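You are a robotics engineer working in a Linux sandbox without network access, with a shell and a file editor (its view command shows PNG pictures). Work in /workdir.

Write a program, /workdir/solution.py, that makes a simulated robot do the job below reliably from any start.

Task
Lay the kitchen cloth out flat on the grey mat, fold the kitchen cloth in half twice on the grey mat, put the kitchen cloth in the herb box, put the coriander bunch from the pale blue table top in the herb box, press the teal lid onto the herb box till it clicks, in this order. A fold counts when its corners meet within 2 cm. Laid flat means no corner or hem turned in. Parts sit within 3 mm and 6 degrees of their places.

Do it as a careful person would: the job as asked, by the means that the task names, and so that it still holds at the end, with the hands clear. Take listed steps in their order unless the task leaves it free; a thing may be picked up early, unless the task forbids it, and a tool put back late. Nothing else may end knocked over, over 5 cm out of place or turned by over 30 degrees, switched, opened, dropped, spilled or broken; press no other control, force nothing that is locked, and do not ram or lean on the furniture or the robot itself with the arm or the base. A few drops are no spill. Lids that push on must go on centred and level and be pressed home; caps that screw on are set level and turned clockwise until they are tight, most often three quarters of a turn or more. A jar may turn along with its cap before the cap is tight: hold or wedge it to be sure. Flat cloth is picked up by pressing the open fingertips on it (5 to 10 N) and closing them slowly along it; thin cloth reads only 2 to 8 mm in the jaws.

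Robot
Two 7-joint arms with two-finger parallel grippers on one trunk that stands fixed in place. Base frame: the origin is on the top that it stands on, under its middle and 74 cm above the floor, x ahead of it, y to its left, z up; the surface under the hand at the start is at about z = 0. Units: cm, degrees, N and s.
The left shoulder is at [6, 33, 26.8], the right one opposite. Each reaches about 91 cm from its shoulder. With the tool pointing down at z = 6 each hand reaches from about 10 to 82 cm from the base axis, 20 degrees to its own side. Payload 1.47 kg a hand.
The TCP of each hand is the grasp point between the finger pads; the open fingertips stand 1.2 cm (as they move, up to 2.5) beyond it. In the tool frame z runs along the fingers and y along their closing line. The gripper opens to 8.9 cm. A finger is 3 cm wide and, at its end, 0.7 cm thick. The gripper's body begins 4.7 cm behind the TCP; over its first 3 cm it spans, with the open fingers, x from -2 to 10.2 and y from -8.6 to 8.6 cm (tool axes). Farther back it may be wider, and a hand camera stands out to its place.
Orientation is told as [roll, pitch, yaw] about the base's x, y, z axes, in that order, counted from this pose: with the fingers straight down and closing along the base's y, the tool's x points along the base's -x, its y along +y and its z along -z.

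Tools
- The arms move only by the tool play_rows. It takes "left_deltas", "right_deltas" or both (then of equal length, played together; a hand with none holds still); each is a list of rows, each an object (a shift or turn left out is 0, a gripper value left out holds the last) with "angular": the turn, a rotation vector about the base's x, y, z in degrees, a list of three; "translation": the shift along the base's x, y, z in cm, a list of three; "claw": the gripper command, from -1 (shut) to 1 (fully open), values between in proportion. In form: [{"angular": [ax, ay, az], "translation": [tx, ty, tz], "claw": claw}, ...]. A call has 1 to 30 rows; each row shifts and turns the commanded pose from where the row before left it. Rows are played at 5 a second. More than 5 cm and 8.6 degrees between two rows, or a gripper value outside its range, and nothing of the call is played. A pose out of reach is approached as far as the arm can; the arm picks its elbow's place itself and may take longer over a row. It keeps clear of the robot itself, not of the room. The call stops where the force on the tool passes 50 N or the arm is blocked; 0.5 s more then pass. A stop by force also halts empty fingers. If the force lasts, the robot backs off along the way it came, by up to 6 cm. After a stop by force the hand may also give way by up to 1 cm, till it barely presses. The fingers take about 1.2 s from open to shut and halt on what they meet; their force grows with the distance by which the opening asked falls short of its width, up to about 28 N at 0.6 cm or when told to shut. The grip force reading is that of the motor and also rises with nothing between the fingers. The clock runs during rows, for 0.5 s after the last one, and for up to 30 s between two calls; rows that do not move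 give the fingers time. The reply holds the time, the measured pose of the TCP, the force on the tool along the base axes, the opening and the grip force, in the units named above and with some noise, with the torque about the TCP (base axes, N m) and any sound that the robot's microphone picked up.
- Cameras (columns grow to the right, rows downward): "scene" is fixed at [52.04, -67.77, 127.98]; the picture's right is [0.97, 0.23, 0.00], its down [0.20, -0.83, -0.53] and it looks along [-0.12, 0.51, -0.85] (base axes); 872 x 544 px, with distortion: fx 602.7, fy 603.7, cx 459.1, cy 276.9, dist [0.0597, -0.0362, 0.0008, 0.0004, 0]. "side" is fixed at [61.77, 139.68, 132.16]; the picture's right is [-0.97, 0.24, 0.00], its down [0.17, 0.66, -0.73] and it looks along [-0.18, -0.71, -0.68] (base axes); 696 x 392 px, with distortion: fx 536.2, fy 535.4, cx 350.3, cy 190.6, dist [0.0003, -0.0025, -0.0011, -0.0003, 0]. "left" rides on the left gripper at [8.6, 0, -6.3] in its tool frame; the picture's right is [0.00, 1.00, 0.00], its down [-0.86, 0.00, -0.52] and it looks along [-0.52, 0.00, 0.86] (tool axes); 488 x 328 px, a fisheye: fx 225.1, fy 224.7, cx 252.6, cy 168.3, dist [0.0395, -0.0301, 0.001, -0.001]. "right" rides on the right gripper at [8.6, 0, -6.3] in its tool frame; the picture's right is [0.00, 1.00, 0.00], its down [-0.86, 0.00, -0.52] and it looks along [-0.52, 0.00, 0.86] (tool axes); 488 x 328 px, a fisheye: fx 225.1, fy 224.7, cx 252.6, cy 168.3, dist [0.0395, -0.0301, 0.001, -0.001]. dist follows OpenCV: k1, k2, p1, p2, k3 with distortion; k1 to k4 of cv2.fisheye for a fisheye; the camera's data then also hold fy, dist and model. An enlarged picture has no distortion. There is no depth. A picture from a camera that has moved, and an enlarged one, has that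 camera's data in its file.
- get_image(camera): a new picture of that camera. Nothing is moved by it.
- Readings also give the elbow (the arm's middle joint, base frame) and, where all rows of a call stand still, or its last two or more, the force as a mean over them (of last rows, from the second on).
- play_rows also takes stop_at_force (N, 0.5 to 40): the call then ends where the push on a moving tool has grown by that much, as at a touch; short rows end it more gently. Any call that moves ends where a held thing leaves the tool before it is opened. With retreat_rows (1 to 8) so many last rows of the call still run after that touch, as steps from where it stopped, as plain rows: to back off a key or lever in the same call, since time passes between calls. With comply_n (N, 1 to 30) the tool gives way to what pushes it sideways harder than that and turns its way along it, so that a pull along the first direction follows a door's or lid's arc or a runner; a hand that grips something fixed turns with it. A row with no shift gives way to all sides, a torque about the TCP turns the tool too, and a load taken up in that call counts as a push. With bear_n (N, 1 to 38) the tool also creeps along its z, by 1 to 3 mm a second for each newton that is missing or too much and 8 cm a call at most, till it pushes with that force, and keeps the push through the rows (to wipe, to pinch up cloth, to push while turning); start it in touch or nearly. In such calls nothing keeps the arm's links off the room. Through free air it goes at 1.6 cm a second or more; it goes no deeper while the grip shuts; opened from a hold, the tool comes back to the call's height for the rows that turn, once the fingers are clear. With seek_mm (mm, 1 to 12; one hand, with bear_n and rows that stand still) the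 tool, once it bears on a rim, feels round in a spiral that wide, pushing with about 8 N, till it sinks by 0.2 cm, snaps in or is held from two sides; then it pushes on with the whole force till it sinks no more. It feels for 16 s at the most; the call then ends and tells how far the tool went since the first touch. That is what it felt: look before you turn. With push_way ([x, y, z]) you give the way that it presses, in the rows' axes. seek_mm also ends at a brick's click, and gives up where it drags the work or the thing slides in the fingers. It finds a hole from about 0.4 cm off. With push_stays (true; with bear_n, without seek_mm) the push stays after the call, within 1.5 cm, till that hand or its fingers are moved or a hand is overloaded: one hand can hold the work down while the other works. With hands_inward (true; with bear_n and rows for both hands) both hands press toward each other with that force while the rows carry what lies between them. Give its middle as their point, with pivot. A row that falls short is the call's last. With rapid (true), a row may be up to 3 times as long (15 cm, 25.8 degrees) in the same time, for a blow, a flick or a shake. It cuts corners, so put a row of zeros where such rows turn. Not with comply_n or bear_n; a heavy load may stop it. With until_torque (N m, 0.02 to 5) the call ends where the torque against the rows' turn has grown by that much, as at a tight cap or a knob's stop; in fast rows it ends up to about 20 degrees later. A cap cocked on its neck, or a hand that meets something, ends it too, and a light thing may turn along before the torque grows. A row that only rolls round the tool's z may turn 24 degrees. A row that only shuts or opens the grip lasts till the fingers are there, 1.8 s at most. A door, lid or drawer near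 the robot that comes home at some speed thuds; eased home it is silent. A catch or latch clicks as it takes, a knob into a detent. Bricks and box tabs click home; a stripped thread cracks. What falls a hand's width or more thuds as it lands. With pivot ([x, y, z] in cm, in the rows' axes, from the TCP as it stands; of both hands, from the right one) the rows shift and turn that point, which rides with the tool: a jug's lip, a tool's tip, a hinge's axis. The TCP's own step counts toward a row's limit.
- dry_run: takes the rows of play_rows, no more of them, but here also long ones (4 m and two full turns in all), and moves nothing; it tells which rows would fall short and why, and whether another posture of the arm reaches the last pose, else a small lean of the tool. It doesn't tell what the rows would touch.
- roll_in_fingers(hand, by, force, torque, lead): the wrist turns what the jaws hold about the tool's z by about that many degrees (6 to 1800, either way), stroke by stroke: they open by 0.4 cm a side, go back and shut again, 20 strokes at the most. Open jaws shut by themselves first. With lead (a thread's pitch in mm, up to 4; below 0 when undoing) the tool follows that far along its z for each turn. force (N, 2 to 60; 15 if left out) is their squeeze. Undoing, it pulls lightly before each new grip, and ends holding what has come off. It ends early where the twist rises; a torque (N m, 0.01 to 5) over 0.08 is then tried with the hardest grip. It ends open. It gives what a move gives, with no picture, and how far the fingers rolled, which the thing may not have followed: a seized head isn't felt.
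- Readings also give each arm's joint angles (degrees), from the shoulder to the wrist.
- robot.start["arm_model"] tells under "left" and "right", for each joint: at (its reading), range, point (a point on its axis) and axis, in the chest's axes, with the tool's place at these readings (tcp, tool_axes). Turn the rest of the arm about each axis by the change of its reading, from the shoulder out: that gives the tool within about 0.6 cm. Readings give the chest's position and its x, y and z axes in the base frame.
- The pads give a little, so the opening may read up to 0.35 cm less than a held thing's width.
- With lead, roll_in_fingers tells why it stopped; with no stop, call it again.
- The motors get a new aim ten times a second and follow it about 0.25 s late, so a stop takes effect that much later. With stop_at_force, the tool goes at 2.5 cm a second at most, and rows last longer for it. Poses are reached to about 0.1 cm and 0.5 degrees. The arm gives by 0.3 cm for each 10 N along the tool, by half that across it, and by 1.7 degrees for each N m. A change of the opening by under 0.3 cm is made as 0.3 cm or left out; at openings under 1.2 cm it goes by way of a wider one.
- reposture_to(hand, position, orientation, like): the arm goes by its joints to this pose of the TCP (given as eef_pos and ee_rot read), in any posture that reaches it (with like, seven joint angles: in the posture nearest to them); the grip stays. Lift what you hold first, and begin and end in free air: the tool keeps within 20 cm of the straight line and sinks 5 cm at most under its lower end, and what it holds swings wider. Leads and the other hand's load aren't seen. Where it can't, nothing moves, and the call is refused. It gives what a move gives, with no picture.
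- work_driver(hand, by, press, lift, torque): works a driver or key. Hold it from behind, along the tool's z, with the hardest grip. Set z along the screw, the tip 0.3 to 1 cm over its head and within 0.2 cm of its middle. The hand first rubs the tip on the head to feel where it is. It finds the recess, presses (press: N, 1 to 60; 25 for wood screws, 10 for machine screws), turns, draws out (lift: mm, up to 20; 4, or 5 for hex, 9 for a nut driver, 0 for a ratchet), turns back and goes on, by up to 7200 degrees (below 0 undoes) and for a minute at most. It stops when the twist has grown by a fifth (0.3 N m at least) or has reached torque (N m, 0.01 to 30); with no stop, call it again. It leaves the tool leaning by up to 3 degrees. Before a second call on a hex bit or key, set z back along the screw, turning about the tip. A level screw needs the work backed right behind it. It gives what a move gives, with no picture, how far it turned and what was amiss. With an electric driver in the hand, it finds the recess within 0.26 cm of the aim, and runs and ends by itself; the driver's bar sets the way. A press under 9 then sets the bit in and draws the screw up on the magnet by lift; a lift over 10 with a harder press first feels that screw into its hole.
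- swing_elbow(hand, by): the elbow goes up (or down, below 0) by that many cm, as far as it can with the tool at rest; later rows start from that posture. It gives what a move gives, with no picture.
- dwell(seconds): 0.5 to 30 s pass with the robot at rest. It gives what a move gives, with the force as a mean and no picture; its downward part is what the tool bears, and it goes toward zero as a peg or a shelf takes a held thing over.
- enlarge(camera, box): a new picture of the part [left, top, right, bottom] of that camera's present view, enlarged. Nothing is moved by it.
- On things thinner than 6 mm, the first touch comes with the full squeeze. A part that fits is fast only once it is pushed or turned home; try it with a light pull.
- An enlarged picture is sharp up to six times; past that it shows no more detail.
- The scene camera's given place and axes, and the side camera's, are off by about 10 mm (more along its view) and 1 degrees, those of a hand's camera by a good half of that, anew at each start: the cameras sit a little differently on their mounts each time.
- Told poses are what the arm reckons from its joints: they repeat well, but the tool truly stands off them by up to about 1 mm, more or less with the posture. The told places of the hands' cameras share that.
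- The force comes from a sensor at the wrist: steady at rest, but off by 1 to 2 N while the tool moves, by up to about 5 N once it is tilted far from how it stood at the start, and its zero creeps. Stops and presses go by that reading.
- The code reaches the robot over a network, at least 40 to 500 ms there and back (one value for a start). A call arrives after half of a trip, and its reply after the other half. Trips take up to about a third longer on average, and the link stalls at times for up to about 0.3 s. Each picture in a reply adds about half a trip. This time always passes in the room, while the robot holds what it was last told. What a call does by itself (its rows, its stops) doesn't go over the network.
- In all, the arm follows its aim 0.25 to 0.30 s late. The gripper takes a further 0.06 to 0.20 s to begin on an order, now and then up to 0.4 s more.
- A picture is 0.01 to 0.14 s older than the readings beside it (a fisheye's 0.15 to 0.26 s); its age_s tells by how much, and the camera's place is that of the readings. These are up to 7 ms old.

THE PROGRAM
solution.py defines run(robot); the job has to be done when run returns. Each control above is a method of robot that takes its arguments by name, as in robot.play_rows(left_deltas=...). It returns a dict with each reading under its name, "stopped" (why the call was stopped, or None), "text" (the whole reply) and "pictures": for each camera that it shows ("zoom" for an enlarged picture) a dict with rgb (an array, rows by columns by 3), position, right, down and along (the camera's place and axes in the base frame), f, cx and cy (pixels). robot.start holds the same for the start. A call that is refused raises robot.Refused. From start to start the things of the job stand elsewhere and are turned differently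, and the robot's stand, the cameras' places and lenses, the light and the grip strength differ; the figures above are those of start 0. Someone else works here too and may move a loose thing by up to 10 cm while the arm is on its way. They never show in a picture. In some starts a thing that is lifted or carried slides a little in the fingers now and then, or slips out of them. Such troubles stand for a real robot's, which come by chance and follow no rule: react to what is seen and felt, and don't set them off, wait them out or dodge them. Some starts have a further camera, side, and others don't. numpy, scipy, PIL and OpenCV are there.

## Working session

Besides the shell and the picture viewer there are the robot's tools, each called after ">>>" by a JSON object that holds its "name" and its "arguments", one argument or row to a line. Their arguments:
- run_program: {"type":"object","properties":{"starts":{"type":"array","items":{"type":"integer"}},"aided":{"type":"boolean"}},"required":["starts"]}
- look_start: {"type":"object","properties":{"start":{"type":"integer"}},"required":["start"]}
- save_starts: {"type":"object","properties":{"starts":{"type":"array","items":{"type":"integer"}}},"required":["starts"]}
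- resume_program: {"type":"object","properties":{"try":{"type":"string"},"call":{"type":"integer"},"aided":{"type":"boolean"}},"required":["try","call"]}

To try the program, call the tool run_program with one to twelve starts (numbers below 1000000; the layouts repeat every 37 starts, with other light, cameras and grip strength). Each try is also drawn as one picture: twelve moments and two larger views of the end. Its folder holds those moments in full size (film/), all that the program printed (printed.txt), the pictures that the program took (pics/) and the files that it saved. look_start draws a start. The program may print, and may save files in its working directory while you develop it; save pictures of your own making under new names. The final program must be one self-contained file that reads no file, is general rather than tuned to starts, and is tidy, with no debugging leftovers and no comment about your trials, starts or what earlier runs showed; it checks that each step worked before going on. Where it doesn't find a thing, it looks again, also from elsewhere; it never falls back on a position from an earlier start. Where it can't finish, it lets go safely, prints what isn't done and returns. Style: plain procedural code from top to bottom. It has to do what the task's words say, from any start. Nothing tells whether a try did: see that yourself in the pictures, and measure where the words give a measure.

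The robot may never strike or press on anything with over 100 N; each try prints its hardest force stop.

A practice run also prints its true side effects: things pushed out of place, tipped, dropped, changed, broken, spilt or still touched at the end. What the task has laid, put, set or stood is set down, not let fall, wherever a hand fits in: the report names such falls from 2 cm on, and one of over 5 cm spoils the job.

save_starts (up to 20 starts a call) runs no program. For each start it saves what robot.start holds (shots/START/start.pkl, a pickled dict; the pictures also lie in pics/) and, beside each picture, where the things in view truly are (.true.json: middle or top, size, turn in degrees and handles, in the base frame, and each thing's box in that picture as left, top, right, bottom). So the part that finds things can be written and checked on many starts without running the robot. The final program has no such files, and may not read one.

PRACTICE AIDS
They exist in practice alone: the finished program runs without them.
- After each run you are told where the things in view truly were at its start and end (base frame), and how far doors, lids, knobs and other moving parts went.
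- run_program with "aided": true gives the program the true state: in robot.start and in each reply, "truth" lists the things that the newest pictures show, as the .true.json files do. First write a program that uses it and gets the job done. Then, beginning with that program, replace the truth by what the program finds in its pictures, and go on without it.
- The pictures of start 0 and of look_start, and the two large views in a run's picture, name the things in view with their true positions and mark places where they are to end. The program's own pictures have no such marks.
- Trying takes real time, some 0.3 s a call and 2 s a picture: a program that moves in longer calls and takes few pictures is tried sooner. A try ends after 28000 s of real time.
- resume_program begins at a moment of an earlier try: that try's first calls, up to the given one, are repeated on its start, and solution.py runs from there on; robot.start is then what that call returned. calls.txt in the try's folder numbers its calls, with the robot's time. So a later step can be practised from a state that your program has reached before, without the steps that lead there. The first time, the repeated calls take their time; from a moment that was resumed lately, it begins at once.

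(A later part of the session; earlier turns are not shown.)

>>> {"name": "resume_program", "arguments": {
  "try": "165_start4",
  "call": 99,
  "aided": true
}}

```text
start 4: the program ran to its end; ended at 223 s after 8 calls; force stops 0; side effects: hb cloth is still touched; picture: runs/167_start4/film.png
truly, at the start (base frame, cm): kitchen cloth middle [23.2, 41.8, 1.7], its own corners [[16.8, 34.8, 0.1], [25.2, 31.7, 0.1], [29.5, 47.7, 0.1], [17.4, 52.8, 0.2]], 32% lying open; grey mat top [36.4, 8.0, 0.3], turned -90.0 degrees; herb box top [47.1, -27.7, 0.4], turned 24.0 degrees; coriander bunch middle [10.6, -13.5, 1.7], turned -72.0 degrees; herb box middle [47.1, -27.7, 3.5], turned 24.0 degrees; herb box lid middle [54.4, 41.9, 1.8], turned -167.0 degrees
truly, at the end (base frame, cm): kitchen cloth middle [40.0, 8.1, 0.5], its own corners [[34.2, -7.3, 0.4], [34.4, -6.8, 1.1], [34.7, 23.0, 0.6], [33.9, 23.1, 0.4]], 48% lying open; grey mat top [36.4, 8.0, 0.3], turned -90.0 degrees; herb box top [47.1, -27.7, 0.4], turned 24.0 degrees; coriander bunch middle [10.6, -13.5, 1.7], turned -72.0 degrees; herb box middle [47.1, -27.7, 3.5], turned 24.0 degrees; herb box lid middle [54.4, 41.9, 1.8], turned -167.0 degrees; rack post middle [34.4, -45.0, 10.1], turned -90.0 degrees; rack post middle [40.4, -45.0, 10.1], turned -90.0 degrees; rack post middle [28.4, -45.0, 10.1], turned -90.0 degrees; rack post middle [22.4, -45.0, 10.1], turned -90.0 degrees; post holder middle [31.4, -45.0, 1.8], turned -90.0 degrees; yellow basket middle [33.4, -59.5, 3.1], turned 0.0 degrees
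(4.5, 2, 7, 2, 0) seed [1.0, 1.1, -1.1, -1.1] 2.0 5.3 t 223.1 calls 6
```

>>> {"name": "resume_program", "arguments": {
  "try": "165_start4",
  "call": 99,
  "aided": true
}}

```text
start 4: the program ran to its end; ended at 223 s after 8 calls; force stops 0; side effects: hb cloth is still touched; picture: runs/168_start4/film.png
truly, at the start (base frame, cm): kitchen cloth middle [23.2, 41.8, 1.7], its own corners [[16.8, 34.8, 0.1], [25.2, 31.7, 0.1], [29.5, 47.7, 0.1], [17.4, 52.8, 0.2]], 32% lying open; grey mat top [36.4, 8.0, 0.3], turned -90.0 degrees; herb box top [47.1, -27.7, 0.4], turned 24.0 degrees; coriander bunch middle [10.6, -13.5, 1.7], turned -72.0 degrees; herb box middle [47.1, -27.7, 3.5], turned 24.0 degrees; herb box lid middle [54.4, 41.9, 1.8], turned -167.0 degrees
truly, at the end (base frame, cm): kitchen cloth middle [40.0, 8.0, 0.6], its own corners [[34.1, -7.4, 0.4], [34.4, -6.8, 1.1], [34.8, 23.1, 0.6], [34.1, 23.1, 0.4]], 48% lying open; grey mat top [36.4, 8.0, 0.3], turned -90.0 degrees; herb box top [47.1, -27.7, 0.4], turned 24.0 degrees; coriander bunch middle [10.6, -13.5, 1.7], turned -72.0 degrees; herb box middle [47.1, -27.7, 3.5], turned 24.0 degrees; herb box lid middle [54.4, 41.9, 1.8], turned -167.0 degrees; rack post middle [34.4, -45.0, 10.1], turned -90.0 degrees; rack post middle [40.4, -45.0, 10.1], turned -90.0 degrees; rack post middle [28.4, -45.0, 10.1], turned -90.0 degrees; rack post middle [22.4, -45.0, 10.1], turned -90.0 degrees; post holder middle [31.4, -45.0, 1.8], turned -90.0 degrees; yellow basket middle [33.4, -59.5, 3.1], turned 0.0 degrees
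(4.5, 2, 7, 6, 0) seed [0.9, 1.1, -1.0, -1.1] 2.0 7.6 t 223.2 calls 6
```

>>> {"name": "resume_program", "arguments": {
  "try": "165_start4",
  "call": 99,
  "aided": true
}}

```text
start 4: the program ran to its end; ended at 222 s after 8 calls; force stops 0; side effects: hb cloth is still touched; picture: runs/169_start4/film.png
truly, at the start (base frame, cm): kitchen cloth middle [23.2, 41.8, 1.7], its own corners [[16.8, 34.8, 0.1], [25.2, 31.7, 0.1], [29.5, 47.7, 0.1], [17.4, 52.8, 0.2]], 32% lying open; grey mat top [36.4, 8.0, 0.3], turned -90.0 degrees; herb box top [47.1, -27.7, 0.4], turned 24.0 degrees; coriander bunch middle [10.6, -13.5, 1.7], turned -72.0 degrees; herb box middle [47.1, -27.7, 3.5], turned 24.0 degrees; herb box lid middle [54.4, 41.9, 1.8], turned -167.0 degrees
truly, at the end (base frame, cm): kitchen cloth middle [40.0, 8.0, 0.6], its own corners [[34.1, -7.4, 0.4], [34.4, -6.9, 1.1], [34.7, 23.0, 0.6], [33.9, 23.0, 0.4]], 48% lying open; grey mat top [36.4, 8.0, 0.3], turned -90.0 degrees; herb box top [47.1, -27.7, 0.4], turned 24.0 degrees; coriander bunch middle [10.6, -13.5, 1.7], turned -72.0 degrees; herb box middle [47.1, -27.7, 3.5], turned 24.0 degrees; herb box lid middle [54.4, 41.9, 1.8], turned -167.0 degrees; rack post middle [34.4, -45.0, 10.1], turned -90.0 degrees; rack post middle [40.4, -45.0, 10.1], turned -90.0 degrees; rack post middle [28.4, -45.0, 10.1], turned -90.0 degrees; rack post middle [22.4, -45.0, 10.1], turned -90.0 degrees; post holder middle [31.4, -45.0, 1.8], turned -90.0 degrees; yellow basket middle [33.4, -59.5, 3.1], turned 0.0 degrees
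(6.5, 4, 10, 2, 0) seed [0.9, 1.0, -1.1, -1.2] 4.16 9.6 t 222.0 calls 6
```

>>> {"name": "resume_program", "arguments": {
  "try": "165_start4",
  "call": 99,
  "aided": true
}}

```text
start 4: the program ran to its end; ended at 222 s after 8 calls; force stops 0; side effects: hb cloth is still touched; picture: runs/170_start4/film.png
truly, at the start (base frame, cm): kitchen cloth middle [23.2, 41.8, 1.7], its own corners [[16.8, 34.8, 0.1], [25.2, 31.7, 0.1], [29.5, 47.7, 0.1], [17.4, 52.8, 0.2]], 32% lying open; grey mat top [36.4, 8.0, 0.3], turned -90.0 degrees; herb box top [47.1, -27.7, 0.4], turned 24.0 degrees; coriander bunch middle [10.6, -13.5, 1.7], turned -72.0 degrees; herb box middle [47.1, -27.7, 3.5], turned 24.0 degrees; herb box lid middle [54.4, 41.9, 1.8], turned -167.0 degrees
truly, at the end (base frame, cm): kitchen cloth middle [40.3, 8.0, 0.6], its own corners [[34.5, -7.7, 0.4], [34.7, -7.2, 1.1], [35.7, 23.4, 0.6], [35.0, 23.6, 0.4]], 48% lying open; grey mat top [36.4, 8.0, 0.3], turned -90.0 degrees; herb box top [47.1, -27.7, 0.4], turned 24.0 degrees; coriander bunch middle [10.6, -13.5, 1.7], turned -72.0 degrees; herb box middle [47.1, -27.7, 3.5], turned 24.0 degrees; herb box lid middle [54.4, 41.9, 1.8], turned -167.0 degrees; rack post middle [34.4, -45.0, 10.1], turned -90.0 degrees; rack post middle [40.4, -45.0, 10.1], turned -90.0 degrees; rack post middle [28.4, -45.0, 10.1], turned -90.0 degrees; rack post middle [22.4, -45.0, 10.1], turned -90.0 degrees; post holder middle [31.4, -45.0, 1.8], turned -90.0 degrees; yellow basket middle [33.4, -59.5, 3.1], turned 0.0 degrees
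(4.5, 2, 10, 2, 3.5) seed [0.6, 0.7, -0.7, -0.6] 2.04 11.0 t 222.1 calls 6
```

>>> {"name": "resume_program", "arguments": {
  "try": "165_start4",
  "call": 99,
  "aided": true
}}

```text
start 4: the program ran to its end; ended at 222 s after 8 calls; force stops 0; side effects: hb cloth is still touched; picture: runs/171_start4/film.png
truly, at the start (base frame, cm): kitchen cloth middle [23.2, 41.8, 1.7], its own corners [[16.8, 34.8, 0.1], [25.2, 31.7, 0.1], [29.5, 47.7, 0.1], [17.4, 52.8, 0.2]], 32% lying open; grey mat top [36.4, 8.0, 0.3], turned -90.0 degrees; herb box top [47.1, -27.7, 0.4], turned 24.0 degrees; coriander bunch middle [10.6, -13.5, 1.7], turned -72.0 degrees; herb box middle [47.1, -27.7, 3.5], turned 24.0 degrees; herb box lid middle [54.4, 41.9, 1.8], turned -167.0 degrees
truly, at the end (base frame, cm): kitchen cloth middle [40.1, 8.0, 0.6], its own corners [[34.1, -7.3, 0.4], [34.4, -6.8, 1.1], [34.8, 23.0, 0.6], [34.1, 23.0, 0.4]], 48% lying open; grey mat top [36.4, 8.0, 0.3], turned -90.0 degrees; herb box top [47.1, -27.7, 0.4], turned 24.0 degrees; coriander bunch middle [10.6, -13.5, 1.7], turned -72.0 degrees; herb box middle [47.1, -27.7, 3.5], turned 24.0 degrees; herb box lid middle [54.4, 41.9, 1.8], turned -167.0 degrees; rack post middle [34.4, -45.0, 10.1], turned -90.0 degrees; rack post middle [40.4, -45.0, 10.1], turned -90.0 degrees; rack post middle [28.4, -45.0, 10.1], turned -90.0 degrees; rack post middle [22.4, -45.0, 10.1], turned -90.0 degrees; post holder middle [31.4, -45.0, 1.8], turned -90.0 degrees; yellow basket middle [33.4, -59.5, 3.1], turned 0.0 degrees
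(4.5, 2, 10, 1, 0) seed [1.0, 1.1, -1.1, -1.2] 1.96 9.7 t 222.0 calls 6
```

```bash
cd /workdir/dev; python3 show.py 166+167+168+169+170+171 g 3 330
```

```text
(no output)
```

View /tmp/m.png

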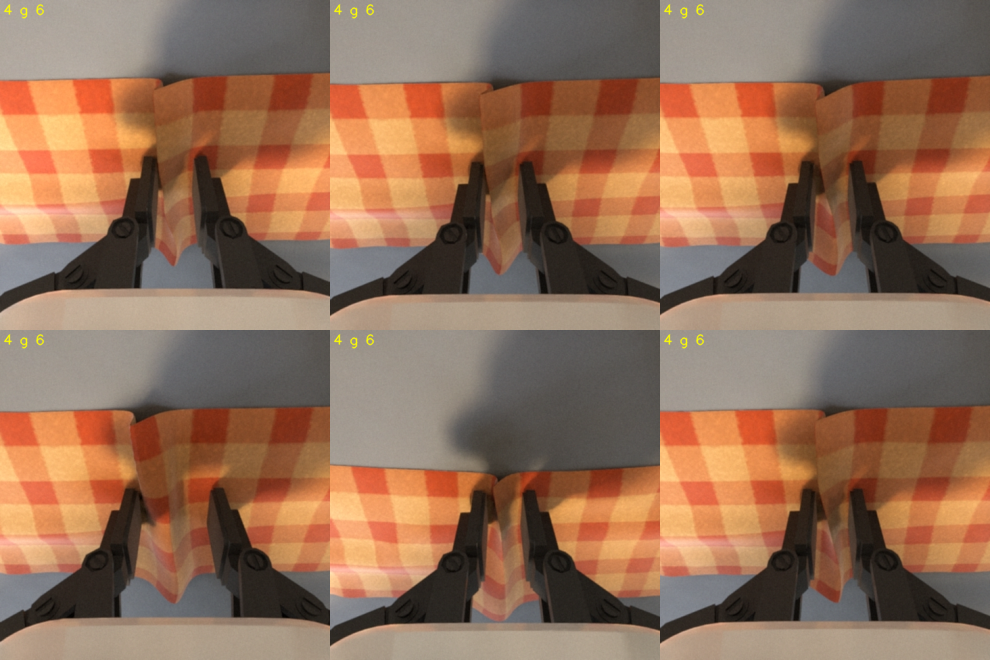

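```bash
cd /workdir/dev; wc -l core.py cloth.py folds.py sight.py things.py main.py; cat core.py
```

```text
  463 core.py
  599 cloth.py
   48 folds.py
   94 sight.py
  277 things.py
   50 main.py
 1531 total
import cv2
import numpy as np
from scipy import ndimage, optimize
from scipy.spatial.transform import Rotation

HANDS = ("left", "right")
DOWN = np.diag([-1.0, 1.0, -1.0])
WRIST = 24.7
FULL_WIDTH = 8.9
HAND_BALLS = np.array([[0, 0, 0.5, 2.8], [0, 3, -6, 4.0], [0, -3, -6, 4.0], [8.6, 0, -6.3, 2.8], [-0.5, 0, -12, 5.5],
                       [0, 0, -19, 5.0], [0, 0, -25, 5.5]])
STILL = {"translation": [0.0, 0.0, 0.0]}
now = {"claw": dict.fromkeys(HANDS, 1.0)}


class Trouble(Exception):
    pass


class Clash(Trouble):
    pass


def unit(v):
    v = np.asarray(v, float)
    return v / max(np.linalg.norm(v), 1e-9)


def heading(v):
    return np.degrees(np.arctan2(v[1], v[0]))


def towards(angle):
    return np.array([np.cos(np.radians(angle)), np.sin(np.radians(angle))])


def wrap(angle, period=360.0):
    return (angle + period / 2) % period - period / 2


def axes_of(pose):
    lean = Rotation.from_rotvec([pose[5], -pose[4], 0], degrees=True)
    return (lean * Rotation.from_euler("z", pose[3], degrees=True)).as_matrix() @ DOWN


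def shoulder(hand):
    return np.add(now["model"][hand]["point"][0], now["reading"]["chest position"])


def bearing(hand, xy):
    return heading(np.asarray(xy[:2]) - shoulder(hand)[:2])


def yaw_and_lean(turn):
    fingers = turn.apply([0, 0, -1.0])
    lean = unit(fingers[:2]) * np.degrees(np.arccos(np.clip(-fingers[2], -1, 1)))
    upright = Rotation.from_rotvec([lean[1], -lean[0], 0], degrees=True).inv() * turn
    return heading(upright.apply([1.0, 0, 0])), lean


def pose_of(hand):
    reading = now["reading"]
    place = np.array(reading[hand + "_eef_pos"], float)
    yaw, lean = yaw_and_lean(Rotation.from_euler("xyz", reading[hand + "_ee_rot"], degrees=True))
    wrist = reading[hand + "_joint angles"][6] * np.sign(now["model"][hand]["axis"][6][2])
    guess = bearing(hand, place) + wrist - 180
    return np.r_[place, guess + wrap(yaw - guess), lean]


def span(hand, pose):
    fingers = axes_of(pose)[:, 2]
    arm = pose[:3] - WRIST * fingers - shoulder(hand)
    return np.linalg.norm(arm - 7.6 * unit(arm - fingers * (arm @ fingers)))


def aim(hand, xy, z, yaw, lean=(0, 0), period=360.0):
    middle = bearing(hand, xy) - 180
    pose = np.r_[xy[0], xy[1], z, middle + wrap(yaw - middle, period), lean]
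    outward = towards(bearing(hand, xy))
    for _ in range(45):
        length = span(hand, pose)
        if 20 < length < 61:
            break
        pose[4:] += outward if length >= 61 else -outward
    return pose


def arm_balls(hand, pose):
    """Balls (x, y, z, radius) that cover the hand and the forearm, with the elbow up."""
    axes, base = axes_of(pose), shoulder(hand)
    arm = pose[:3] - WRIST * axes[:, 2] - base
    wrist = arm - 7.6 * unit(arm - axes[:, 2] * (arm @ axes[:, 2]))
    length = np.linalg.norm(wrist)
    along = np.clip((length ** 2 + 29.8 ** 2 - 35.1 ** 2) / (2 * length), -29.8, 29.8)
    elbow = unit(wrist) * along + unit([0, 0, 1] - unit(wrist) * unit(wrist)[2]) * np.sqrt(29.8 ** 2 - along ** 2)
    forearm = np.c_[base + np.linspace(wrist, elbow, 5), np.full(5, 5.7)]
    return np.vstack([np.c_[pose[:3] + HAND_BALLS[:, :3] @ axes.T, HAND_BALLS[:, 3]], forearm])


def gap_between(first, second):
    return np.min(np.linalg.norm(first[:, None, :3] - second[None, :, :3], axis=2) - first[:, 3:] - second[:, 3])


def clearance(left_poses, right_poses):
    return min(gap_between(arm_balls("left", left), arm_balls("right", right))
               for left, right in zip(left_poses, right_poses))


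def strain(hand, pose):
    """How awkward a pose is: 0 for an easy one, 1 and more for one to avoid."""
    twist = max(0, abs(pose[3] - bearing(hand, pose) + 180) - 100) / 35
    return twist ** 2 + np.abs(axes_of(pose)[2, :2]) @ [1.5, 5]


def raised(pose, z):
    return np.r_[pose[:2], z, pose[3:]]


def claw_for(width):
    return float(np.clip(2 * width / FULL_WIDTH - 1, -1, 1))


def play(rows, **options):
    count = len(next(iter(rows.values())))
    for first in range(0, count, 30):
        part = {hand + "_deltas": steps[first:first + 30] for hand, steps in rows.items()}
        now["reading"] = now["robot"].play_rows(**part, **options)
        now["claw"].update({hand: row["claw"] for hand, steps in rows.items() for row in steps if "claw" in row})
        if now["reading"]["stopped"]:
            break
    return now["reading"]["stopped"]


def move(paths, speed=24.0, widths=None, **options):
    """Take the hands through their lists of poses in step."""
    count = max(map(len, paths.values()))
    paths = {hand: np.vstack([pose_of(hand), *path, *[path[-1]] * (count - len(path))]) for hand, path in paths.items()}
    legs = np.array([np.diff(path, axis=0) for path in paths.values()])
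    turn = np.abs(legs[:, :, 3]) + np.linalg.norm(legs[:, :, 4:], axis=2)
    cost = np.maximum(np.linalg.norm(legs[:, :, :3], axis=2) * 5 / speed, turn / 8.3).max(axis=0)
    marks = np.r_[0, np.cumsum(cost + 1e-6)]
    ticks = np.linspace(0, marks[-1], int(np.ceil(marks[-1])) + 1)
    poses = {hand: np.stack([np.interp(ticks, marks, column) for column in path.T], axis=1)
             for hand, path in paths.items()}
    both = [poses.get(hand, [pose_of(hand)] * len(ticks)) for hand in HANDS]
    if clearance(*both) < min(0, clearance(both[0][:1], both[1][:1])) - 0.5:
        raise Clash("the arms are in each other's way")
    rows = {hand: [] for hand in paths}
    for hand in paths:
        for before, after in zip(poses[hand], poses[hand][1:]):
            turn = Rotation.from_matrix(axes_of(after) @ axes_of(before).T).as_rotvec(degrees=True)
            row = {"translation": (after[:3] - before[:3]).tolist(), "angular": turn.tolist()}
            if widths and hand in widths:
                row["claw"] = claw_for(widths[hand])
            rows[hand].append(row)
    stopped = play(rows, **options)
    if stopped and "left the tool" in stopped and count == 1:
        move({hand: path[-1:] for hand, path in paths.items()}, speed, widths, **options)
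    elif stopped and not options:
        raise Trouble(stopped)


def travel(goals, height=14.0, width=None):
    """Go up to a safe height, across, and down to the goal of each hand."""
    paths = {}
    for hand, goal in goals.items():
        here = pose_of(hand)
        start = here if here[2] > height else aim(hand, here, height, here[3], here[4:])
        end = goal if goal[2] > height else aim(hand, goal, height, goal[3], goal[4:])
        paths[hand] = [start, *way_round(hand, start, end), goal]
    widths = None if width is None else dict.fromkeys(goals, width)
    for first in (paths, *({hand: path} for hand, path in paths.items())):
        try:
            move(first, widths=widths)
        except Clash:
            continue
        for hand in paths.keys() - first.keys():
            move({hand: paths[hand]}, widths=widths)
        return
    raise Clash("the arms are in each other's way")


def way_round(hand, start, end):
    """Poses from start to end that keep their distance from the hand's own shoulder."""
    base = shoulder(hand)[:2]
    least = min(24.0, *(np.linalg.norm(pose[:2] - base) for pose in (start, end)))
    poses = np.linspace(start, end, 7)[1:]
    for pose in poses:
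        pose[:2] = base + unit(pose[:2] - base) * max(least, np.linalg.norm(pose[:2] - base))
    return poses


def set_jaws(hands, width):
    play({hand: [{"claw": claw_for(width)}] for hand in hands})


def rest(seconds):
    now["reading"] = now["robot"].dwell(seconds=seconds)


def backed(pose, distance):
    return np.r_[pose[:3] - distance * axes_of(pose)[:, 2], pose[3:]]


def width_of(hand):
    return now["reading"][hand + "_width"]


def force_on(hand):
    return np.array(now["reading"][hand + "_wrist_force"])


def settle_posture(hand, pose, wrist=None):
    """Go to a pose by the joints, into a posture with the elbow up; stays put where the robot finds no such way."""
    side, angle = np.sign(now["model"][hand]["axis"][0][2]), bearing(hand, backed(pose, WRIST))
    joints = [side * angle, 0, 0, 110, *(wrist or (0, 90, side * (angle - pose[3] - 180)))]
    turn = Rotation.from_matrix(axes_of(pose) @ DOWN).as_euler("xyz", degrees=True)
    try:
        now["reading"] = now["robot"].reposture_to(hand=hand, position=pose[:3].tolist(), orientation=turn.tolist(),
                                                   like=[float(joint) for joint in joints])
    except now["robot"].Refused:
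        rest(0.5)


def project(picture, points):
    rays = np.asarray(points, float) - picture["position"]
    x, y, z = (rays @ picture[axis] for axis in ("right", "down", "along"))
    if picture.get("model") == "fisheye":
        radius = np.maximum(np.hypot(x, y), 1e-9)
        angle = np.arctan2(radius, z)
        scale = angle * np.polyval([*picture["dist"][3::-1], 1], angle ** 2) / radius
        scale = np.where(angle < 1.15, scale, 1e3)
        u, v = x * scale, y * scale
    else:
        z = np.maximum(z, 1e-3)
        u, v = x / z, y / z
        if picture.get("model") == "radial":
            k1, k2, p1, p2, k3 = picture["dist"]
            r2 = np.minimum(u * u + v * v, 2)
            gain = np.polyval([k3, k2, k1, 1], r2)
            u, v = u * gain + 2 * p1 * u * v + p2 * (r2 + 2 * u * u), v * gain + p1 * (r2 + 2 * v * v) + 2 * p2 * u * v
    return np.stack([picture["f"] * u + picture["cx"], picture.get("fy", picture["f"]) * v + picture["cy"]], axis=-1)


def snap(camera):
    return now["robot"].get_image(camera=camera)["pictures"][camera]


CAMERA_IN_TOOL = np.array([8.6, 0.0, -6.3])
MAT_SIZE = (39.0, 35.0)
MAT_Z = 0.3


def corrected(picture, error=None):
    error = now["camera_error"][picture["hand"]] if error is None else error
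    axes = np.stack([picture["right"], picture["down"], picture["along"]], axis=1)
    turned = axes @ Rotation.from_rotvec(error[3:], degrees=True).as_matrix()
    return dict(picture, position=picture["position"] + axes @ error[:3],
                right=turned[:, 0], down=turned[:, 1], along=turned[:, 2])


def sample(picture, points):
    """Colours at world points, and which of those points the picture shows."""
    pixels = project(picture, points).astype(np.float32)
    u, v = pixels[..., 0], pixels[..., 1]
    height, width = picture["rgb"].shape[:2]
    colours = cv2.remap(picture["rgb"].astype(np.float32), u, v, cv2.INTER_LINEAR, borderMode=cv2.BORDER_REPLICATE)
    rays = np.asarray(points, float) - picture["position"]
    side, low, deep = (rays @ picture[axis] for axis in ("right", "down", "along"))
    fingers = (low > 0.17 * deep) & (np.abs(side) > 0.35 * deep) | (low > 0.62 * deep)
    return colours, (u > 1) & (u < width - 2) & (v > 1) & (v < height - 2) & ~fingers


def plane_view(picture, centre, half, step, origin, axes):
    """The picture laid out on a square of a plane; rows run along the plane's first axis and columns along its second."""
    ticks = np.arange(-half, half + step / 2, step)
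    xy = np.stack(np.meshgrid(centre[0] + ticks, centre[1] + ticks, indexing="ij"), axis=-1)
    colours, seen = sample(picture, origin + xy @ axes)
    return {"rgb": colours, "seen": seen, "xy": xy, "step": step, "picture": picture}


def top_view(picture, centre, half, z, step):
    return plane_view(picture, centre, half, step, np.array([0, 0, z]), np.eye(3)[:2])


def tones(rgb):
    """Log brightness, red over blue, and red over green."""
    logs = np.log(rgb + 8.0)
    return logs.mean(axis=-1), logs[..., 0] - logs[..., 2], logs[..., 0] - logs[..., 1]


def frame_of(angle):
    return np.array([towards(angle), towards(angle + 90)])


def side_points(size, margin, spacing):
    """Points along the sides of a centred rectangle, their outward normals and the numbers of their sides."""
    points, normals, sides = [], [], []
    for side, normal in enumerate(np.array([[1.0, 0], [0, 1], [-1, 0], [0, -1]])):
        reach = size[1 - side % 2] / 2 - margin
        for along in np.arange(-reach, reach + 1e-6, spacing):
            points.append(normal * size[side % 2] / 2 + along * np.abs(normal[::-1]))
            normals.append(normal)
            sides.append(side)
    return np.array(points), np.array(normals), np.array(sides)


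def match_rectangle(view, field, size, gap):
    """Centre, turn and score of the rectangles across whose sides the field falls most evenly: one for each turn, best first."""
    step, found = view["step"], []
    points, normals, sides = side_points(size, 1.5, 1.5)
    pad = int(np.hypot(*size) / 2 / step + gap / step + 2)
    padded = np.pad(np.where(view["seen"], field, np.nan), pad, constant_values=np.nan).astype(np.float32)
    count = field.shape[0]
    for angle in range(0, 180, 3):
        totals = np.zeros((4, count, count), np.float32)
        inner = np.round((points - gap * normals) @ frame_of(angle) / step).astype(int) + pad
        outer = np.round((points + gap * normals) @ frame_of(angle) / step).astype(int) + pad
        for (a, b), (c, d), side in zip(inner, outer, sides):
            drop = padded[a:a + count, b:b + count] - padded[c:c + count, d:d + count]
            totals[side] += np.nan_to_num(np.clip(drop, -1, 1)) / np.sum(sides == side)
        score = (totals.mean(axis=0) + totals.min(axis=0)) / 2
        index = np.unravel_index(np.argmax(score), score.shape)
        found.append((view["xy"][index], float(angle), float(score[index])))
    return sorted(found, key=lambda entry: -entry[2])


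def edge_points(picture, field_of, centre, angle, size, z, reach, least):
    """World points at which the field falls most steeply across the sides of a rectangle, with their sides."""
    points, normals, sides = side_points(size, 2.5, 0.5)
    offsets = np.arange(-reach, reach + 0.01, 0.05)
    lines = centre + (points[:, None] + offsets[None, :, None] * normals[:, None]) @ frame_of(angle)
    colours, seen = sample(picture, np.dstack([lines, np.full(lines.shape[:2], z)]))
    field = ndimage.gaussian_filter1d(field_of(colours), 1.0, axis=0)
    fall = -ndimage.gaussian_filter1d(field, 4.0, axis=1, order=1) * 10
    peak = fall.argmax(axis=1)
    rows = np.arange(len(peak))
    good = seen.all(axis=1) & (fall[rows, peak] > least) & (peak > 2) & (peak < len(offsets) - 3)
    return np.c_[lines[rows, peak], np.full(len(rows), z)][good], sides[good]


def side_misfit(points, sides, centre, angle, size):
    local = (points[:, :2] - centre) @ frame_of(angle).T
    return local[np.arange(len(sides)), sides % 2] * np.where(sides < 2, 1, -1) - np.asarray(size)[sides % 2] / 2


def softened(misfit, slack):
    """Misfits with the large ones played down, for a fit that stray points do not pull off."""
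    return np.sign(misfit) * slack * np.sqrt(np.log1p((misfit / slack) ** 2))


def to_plane(picture, rays, z):
    """Where rays, given in the camera's own axes, meet the plane at height z."""
    ways = rays @ np.stack([picture["right"], picture["down"], picture["along"]])
    return picture["position"] + ways * ((z - picture["position"][2]) / ways[:, 2:])


def rays_to(picture, points):
    return (points - picture["position"]) @ np.stack([picture["right"], picture["down"], picture["along"]], axis=1)


def mat_field(rgb):
    """High on the dark grey of the mat and low on the pale blue around it."""
    light, warm, _ = tones(rgb)
    return (np.clip(warm, -0.5, 0.4) - light) / 0.25


def spot_mat(picture):
    view = top_view(picture, picture["position"], 60, MAT_Z, 0.8)
    field = cv2.GaussianBlur(mat_field(view["rgb"]), (0, 0), 0.6)
    return match_rectangle(view, field, MAT_SIZE, 1.3)[0]


def calibrate(pictures, centre, angle):
    """Fit the mat's rectangle and the mounting errors of both hand cameras to the mat's edges in several views."""
    spread = np.tile([0.4, 0.4, 0.4, 0.5, 0.5, 0.5], 2)
    values = np.r_[centre, angle, MAT_SIZE, np.zeros(12)]

    def camera(picture, values):
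        return corrected(picture, values[5:].reshape(2, 6)[HANDS.index(picture["hand"])])

    def misfit(values, edges, slack):
        off = np.concatenate([side_misfit(to_plane(camera(picture, values), rays, MAT_Z), sides, values[:2], values[2],
                                          values[3:5]) for picture, rays, sides in edges])
        return np.r_[softened(off, slack), 0.3 * values[5:] / spread, values[3:5] - MAT_SIZE]

    for reach, slack in ((3.0, 0.5), (1.4, 0.15), (0.8, 0.08)):
        edges = []
        for picture in pictures:
            view = camera(picture, values)
            points, sides = edge_points(view, mat_field, values[:2], values[2], values[3:5], MAT_Z, reach, 0.3)
            edges.append((picture, rays_to(view, points), sides))
        fit = optimize.least_squares(misfit, values, args=(edges, slack), x_scale="jac")
        values = fit.x
    now["camera_error"] = dict(zip(HANDS, values[5:].reshape(2, 6)))
    return {"centre": values[:2], "angle": values[2], "size": values[3:5], "misfit": np.median(np.abs(fit.fun))}


def view_pose(hand, xy, height, yaw=180.0, lean=15.0):
    """A pose of the hand, as near as the arm gets, with its camera at this height over the place."""
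    tilt = -lean * towards(yaw)
    offset = axes_of(np.r_[0, 0, 0, yaw, tilt]) @ CAMERA_IN_TOOL
    place = np.asarray(xy[:2]) - offset[:2]
    radius = np.linalg.norm(place - shoulder(hand)[:2])
    place = place + towards(bearing(hand, place)) * (np.clip(radius, 21, 68) - radius)
    return aim(hand, place, height - offset[2], yaw, tilt)


def shoot(hand, centre=None, half=None, z=0.0):
    """A picture from the hand's camera: all of its view, or enlarged on a square of the table."""
    if half is None:
        return dict(snap(hand), hand=hand)
    pose = pose_of(hand)
    axes = axes_of(pose)
    lens = dict(now["lenses"][hand], position=pose[:3] + axes @ CAMERA_IN_TOOL, right=axes[:, 1],
                down=axes @ [-0.856, 0, -0.516], along=axes @ [-0.516, 0, 0.856])
    ring = [[*(np.asarray(centre[:2]) + 1.05 * half * towards(angle)), z] for angle in range(0, 360, 15)]
    pixels = np.clip(project(lens, ring), 0, lens["rgb"].shape[1::-1])
    box = [int(v) for v in (*pixels.min(axis=0), *pixels.max(axis=0))]
    return dict(now["robot"].enlarge(camera=hand, box=box)["pictures"]["zoom"], hand=hand)


def park_pose(hand, work=None):
    """A place for the idle hand, high beside the mat and clear of where the other one works."""
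    middle = now["mat"]["centre"][1]
    work = middle if work is None else work[1]
    return aim(hand, [36, max(middle + 36, 42) if hand == "left" else min(middle - 36, work - 36, -10)], 33, -180)


def other(hand):
    return HANDS[1 - HANDS.index(hand)]


def hand_for(xy):
    return "left" if xy[1] > now["mat"]["centre"][1] - 10 else "right"


def look(hand, centre, half=None, z=MAT_Z, height=38.0, yaw=180.0):
    """Park the other hand, bring this one over the place and take a picture of it."""
    goals = {other(hand): park_pose(other(hand), centre), hand: view_pose(hand, centre, height, yaw)}
    travel(goals, width=FULL_WIDTH)
    for arm, goal in goals.items():
        if abs(now["reading"][arm + "_joint angles"][2]) > 55:
            settle_posture(arm, goal)
    return shoot(hand, centre, half, z)


def survey():
    """Bring both arms into a posture with the elbows up, find the mat and true up the hand cameras on its edges."""
    pictures = []
    for hand, y in (("left", 42), ("right", -10)):
        settle_posture(hand, aim(hand, [40, y], 45, -180, (20, 0)))
    for hand in HANDS:
        pictures.append(shoot(hand))
    centre, angle, score = max(map(spot_mat, pictures), key=lambda found: found[2])
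    now["mat"] = {"centre": centre}
    views = []
    for hand in HANDS:
        middle = bearing(hand, centre) - 180
        for turn, height in ((-100, 36), (0, 38), (100, 32)):
            views.append(look(hand, centre, 28, height=height, yaw=middle + turn))
    now["mat"] = calibrate(pictures + views, centre, angle)
    return pictures
```

```bash
cd /workdir/dev; cat folds.py; cat main.py
```

```text
from cloth import *


def tip_pose(hand, xy, z, yaw, lean=0.0, roll=0.0):
    """The shut fingertips at this place; the hand leans along its closing line and rolls about it."""
    pose = aim(hand, xy, z + 2.5, *yaw_and_lean(Rotation.from_euler("ZXY", [yaw, lean, roll], degrees=True)))
    pose[:3] = np.r_[xy, z] - finger_reach(0) * axes_of(pose)[:, 2]
    return pose


def fold_lengthwise(box):
    """Pinch up both ends of the long middle line and trail the two hanging halves down on to the mat, one on the other."""
    turn, gap, hang = wrap(box["angle"] - 90, 180), box["size"][0] - 3.2, box["size"][1] / 2 - 2.2
    start = now["mat"]["centre"] * [0, 1] + [17, 0]

    def both(middle, z, turn=0.0, lean=0.0):
        return {hand: tip_pose(hand, middle - INWARD[hand] * (gap - 0.3) / 2 * towards(90 + turn), z, FACING[hand] + turn,
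                               -INWARD[hand] * lean) for hand in HANDS}

    pinch({hand: grip_pose(hand, box["centre"] - INWARD[hand] * gap / 2 * towards(90 + turn), FACING[hand] + turn, 4.4, 360)
           for hand in HANDS}, 4.4)
    move(through([both(box["centre"], hang + 5, turn), both(start, hang + 4, 0, 30)]), speed=12)
    rest(1)
    need_hold(HANDS)
    slope = ((1, hang + 1.3, 30), (19, hang - 1.5, 25), (25, 4, 25), (28, 1.3, 35))
    move(through([both(start + [run, 0], z, 0, lean) for run, z, lean in slope]), speed=14)
    let_go(HANDS, 1.5)


def fold_across(box):
    """Raise a ridge of both layers at the middle of the strip, lift it and trail the two hanging halves down on to the mat."""
    yaw, start = wrap(box["angle"] - 90, 180) - 180, now["mat"]["centre"] + [2, -17]
    for wide, narrow in ((4.5, 2.0), (7.0, 2.6)):
        gather({"left": grip_pose("left", box["centre"], yaw, wide, 360)}, wide, narrow, 7)
    take_ridge("left")
    move({"left": [tip_pose("left", box["centre"], 17, yaw), tip_pose("left", start, 16.5, -180, 20)]}, speed=10)
    rest(1)
    need_hold(["left"])
    slope = ((1, 13.9, 20), (16.5, 10.5, 20), (25.5, 4.2, 22), (30, 1.5, 25))
    move({"left": [tip_pose("left", start + [0, run], z, -180, lean) for run, z, lean in slope]}, speed=14)
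    let_go(["left"], 2.0)


def lies_folded(shape, folds):
    """Whether the cloth lies on the mat, folded so often; corners that do not meet show as an outline too large or too small."""
    size = np.divide(CLOTH_SIZE, (folds, 2))
    return (np.all(shape["size"] < size + (1.45, 1.35)) and np.all(shape["box"]["size"] > size - (1.0, 0.7))
            and on_mat(shape["box"], 20))
from things import *

STEPS = ("lay the cloth flat", "fold the cloth twice", "put the cloth in the box", "put the coriander in the box",
         "press the lid on the box")


def fold_and_stow(guess):
    """Flatten, fold and stow the cloth; after each step, go on from the last one that a look bears out. Gives the box."""
    middle, folds = now["mat"]["centre"], 0
    for _ in range(40):
        try:
            shape = see_cloth(guess) if folds else None
            while folds and not lies_folded(shape, folds):
                folds -= 1
            now["done"] = 2 if folds == 2 else min(folds, 1)
            if folds == 0:
                shape = flatten(guess)
                folds, guess = 1, middle
                fold_lengthwise(shape["box"])
            elif folds == 1:
                folds, guess = 2, middle + [2, 6]
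                fold_across(shape["box"])
            else:
                stow_cloth(shape["box"], see_box(middle + [12, -32]))
                if lies_in_box(see_box(now["box"]["centre"])):
                    return now["box"]
        except Trouble:
            if now["reading"]["time_s"] > PATIENCE:
                raise
            put_cloth_down()
    raise Trouble("the cloth does not come to lie folded in the box")


def run(robot):
    now.update(robot=robot, reading=robot.start, model=robot.start["arm_model"], lenses=robot.start["pictures"],
               camera_error=dict.fromkeys(HANDS, np.zeros(6)), done=0)
    try:
        places = cloth_places(survey())
        box = fold_and_stow(places[0] if places else now["mat"]["centre"] + [-8, 32])
        now["done"] = 3
        box = stow_bunch(box)
        now["done"] = 4
        close_box(box)
        print("Done.")
    except (Trouble, robot.Refused) as trouble:
        print(f"Stopped, as {trouble}. Not done: {'; '.join(STEPS[now['done']:])}.")
    try:
        let_go_safely()
    except (Trouble, robot.Refused) as trouble:
        print(f"The hands could not be taken clear: {trouble}")
```

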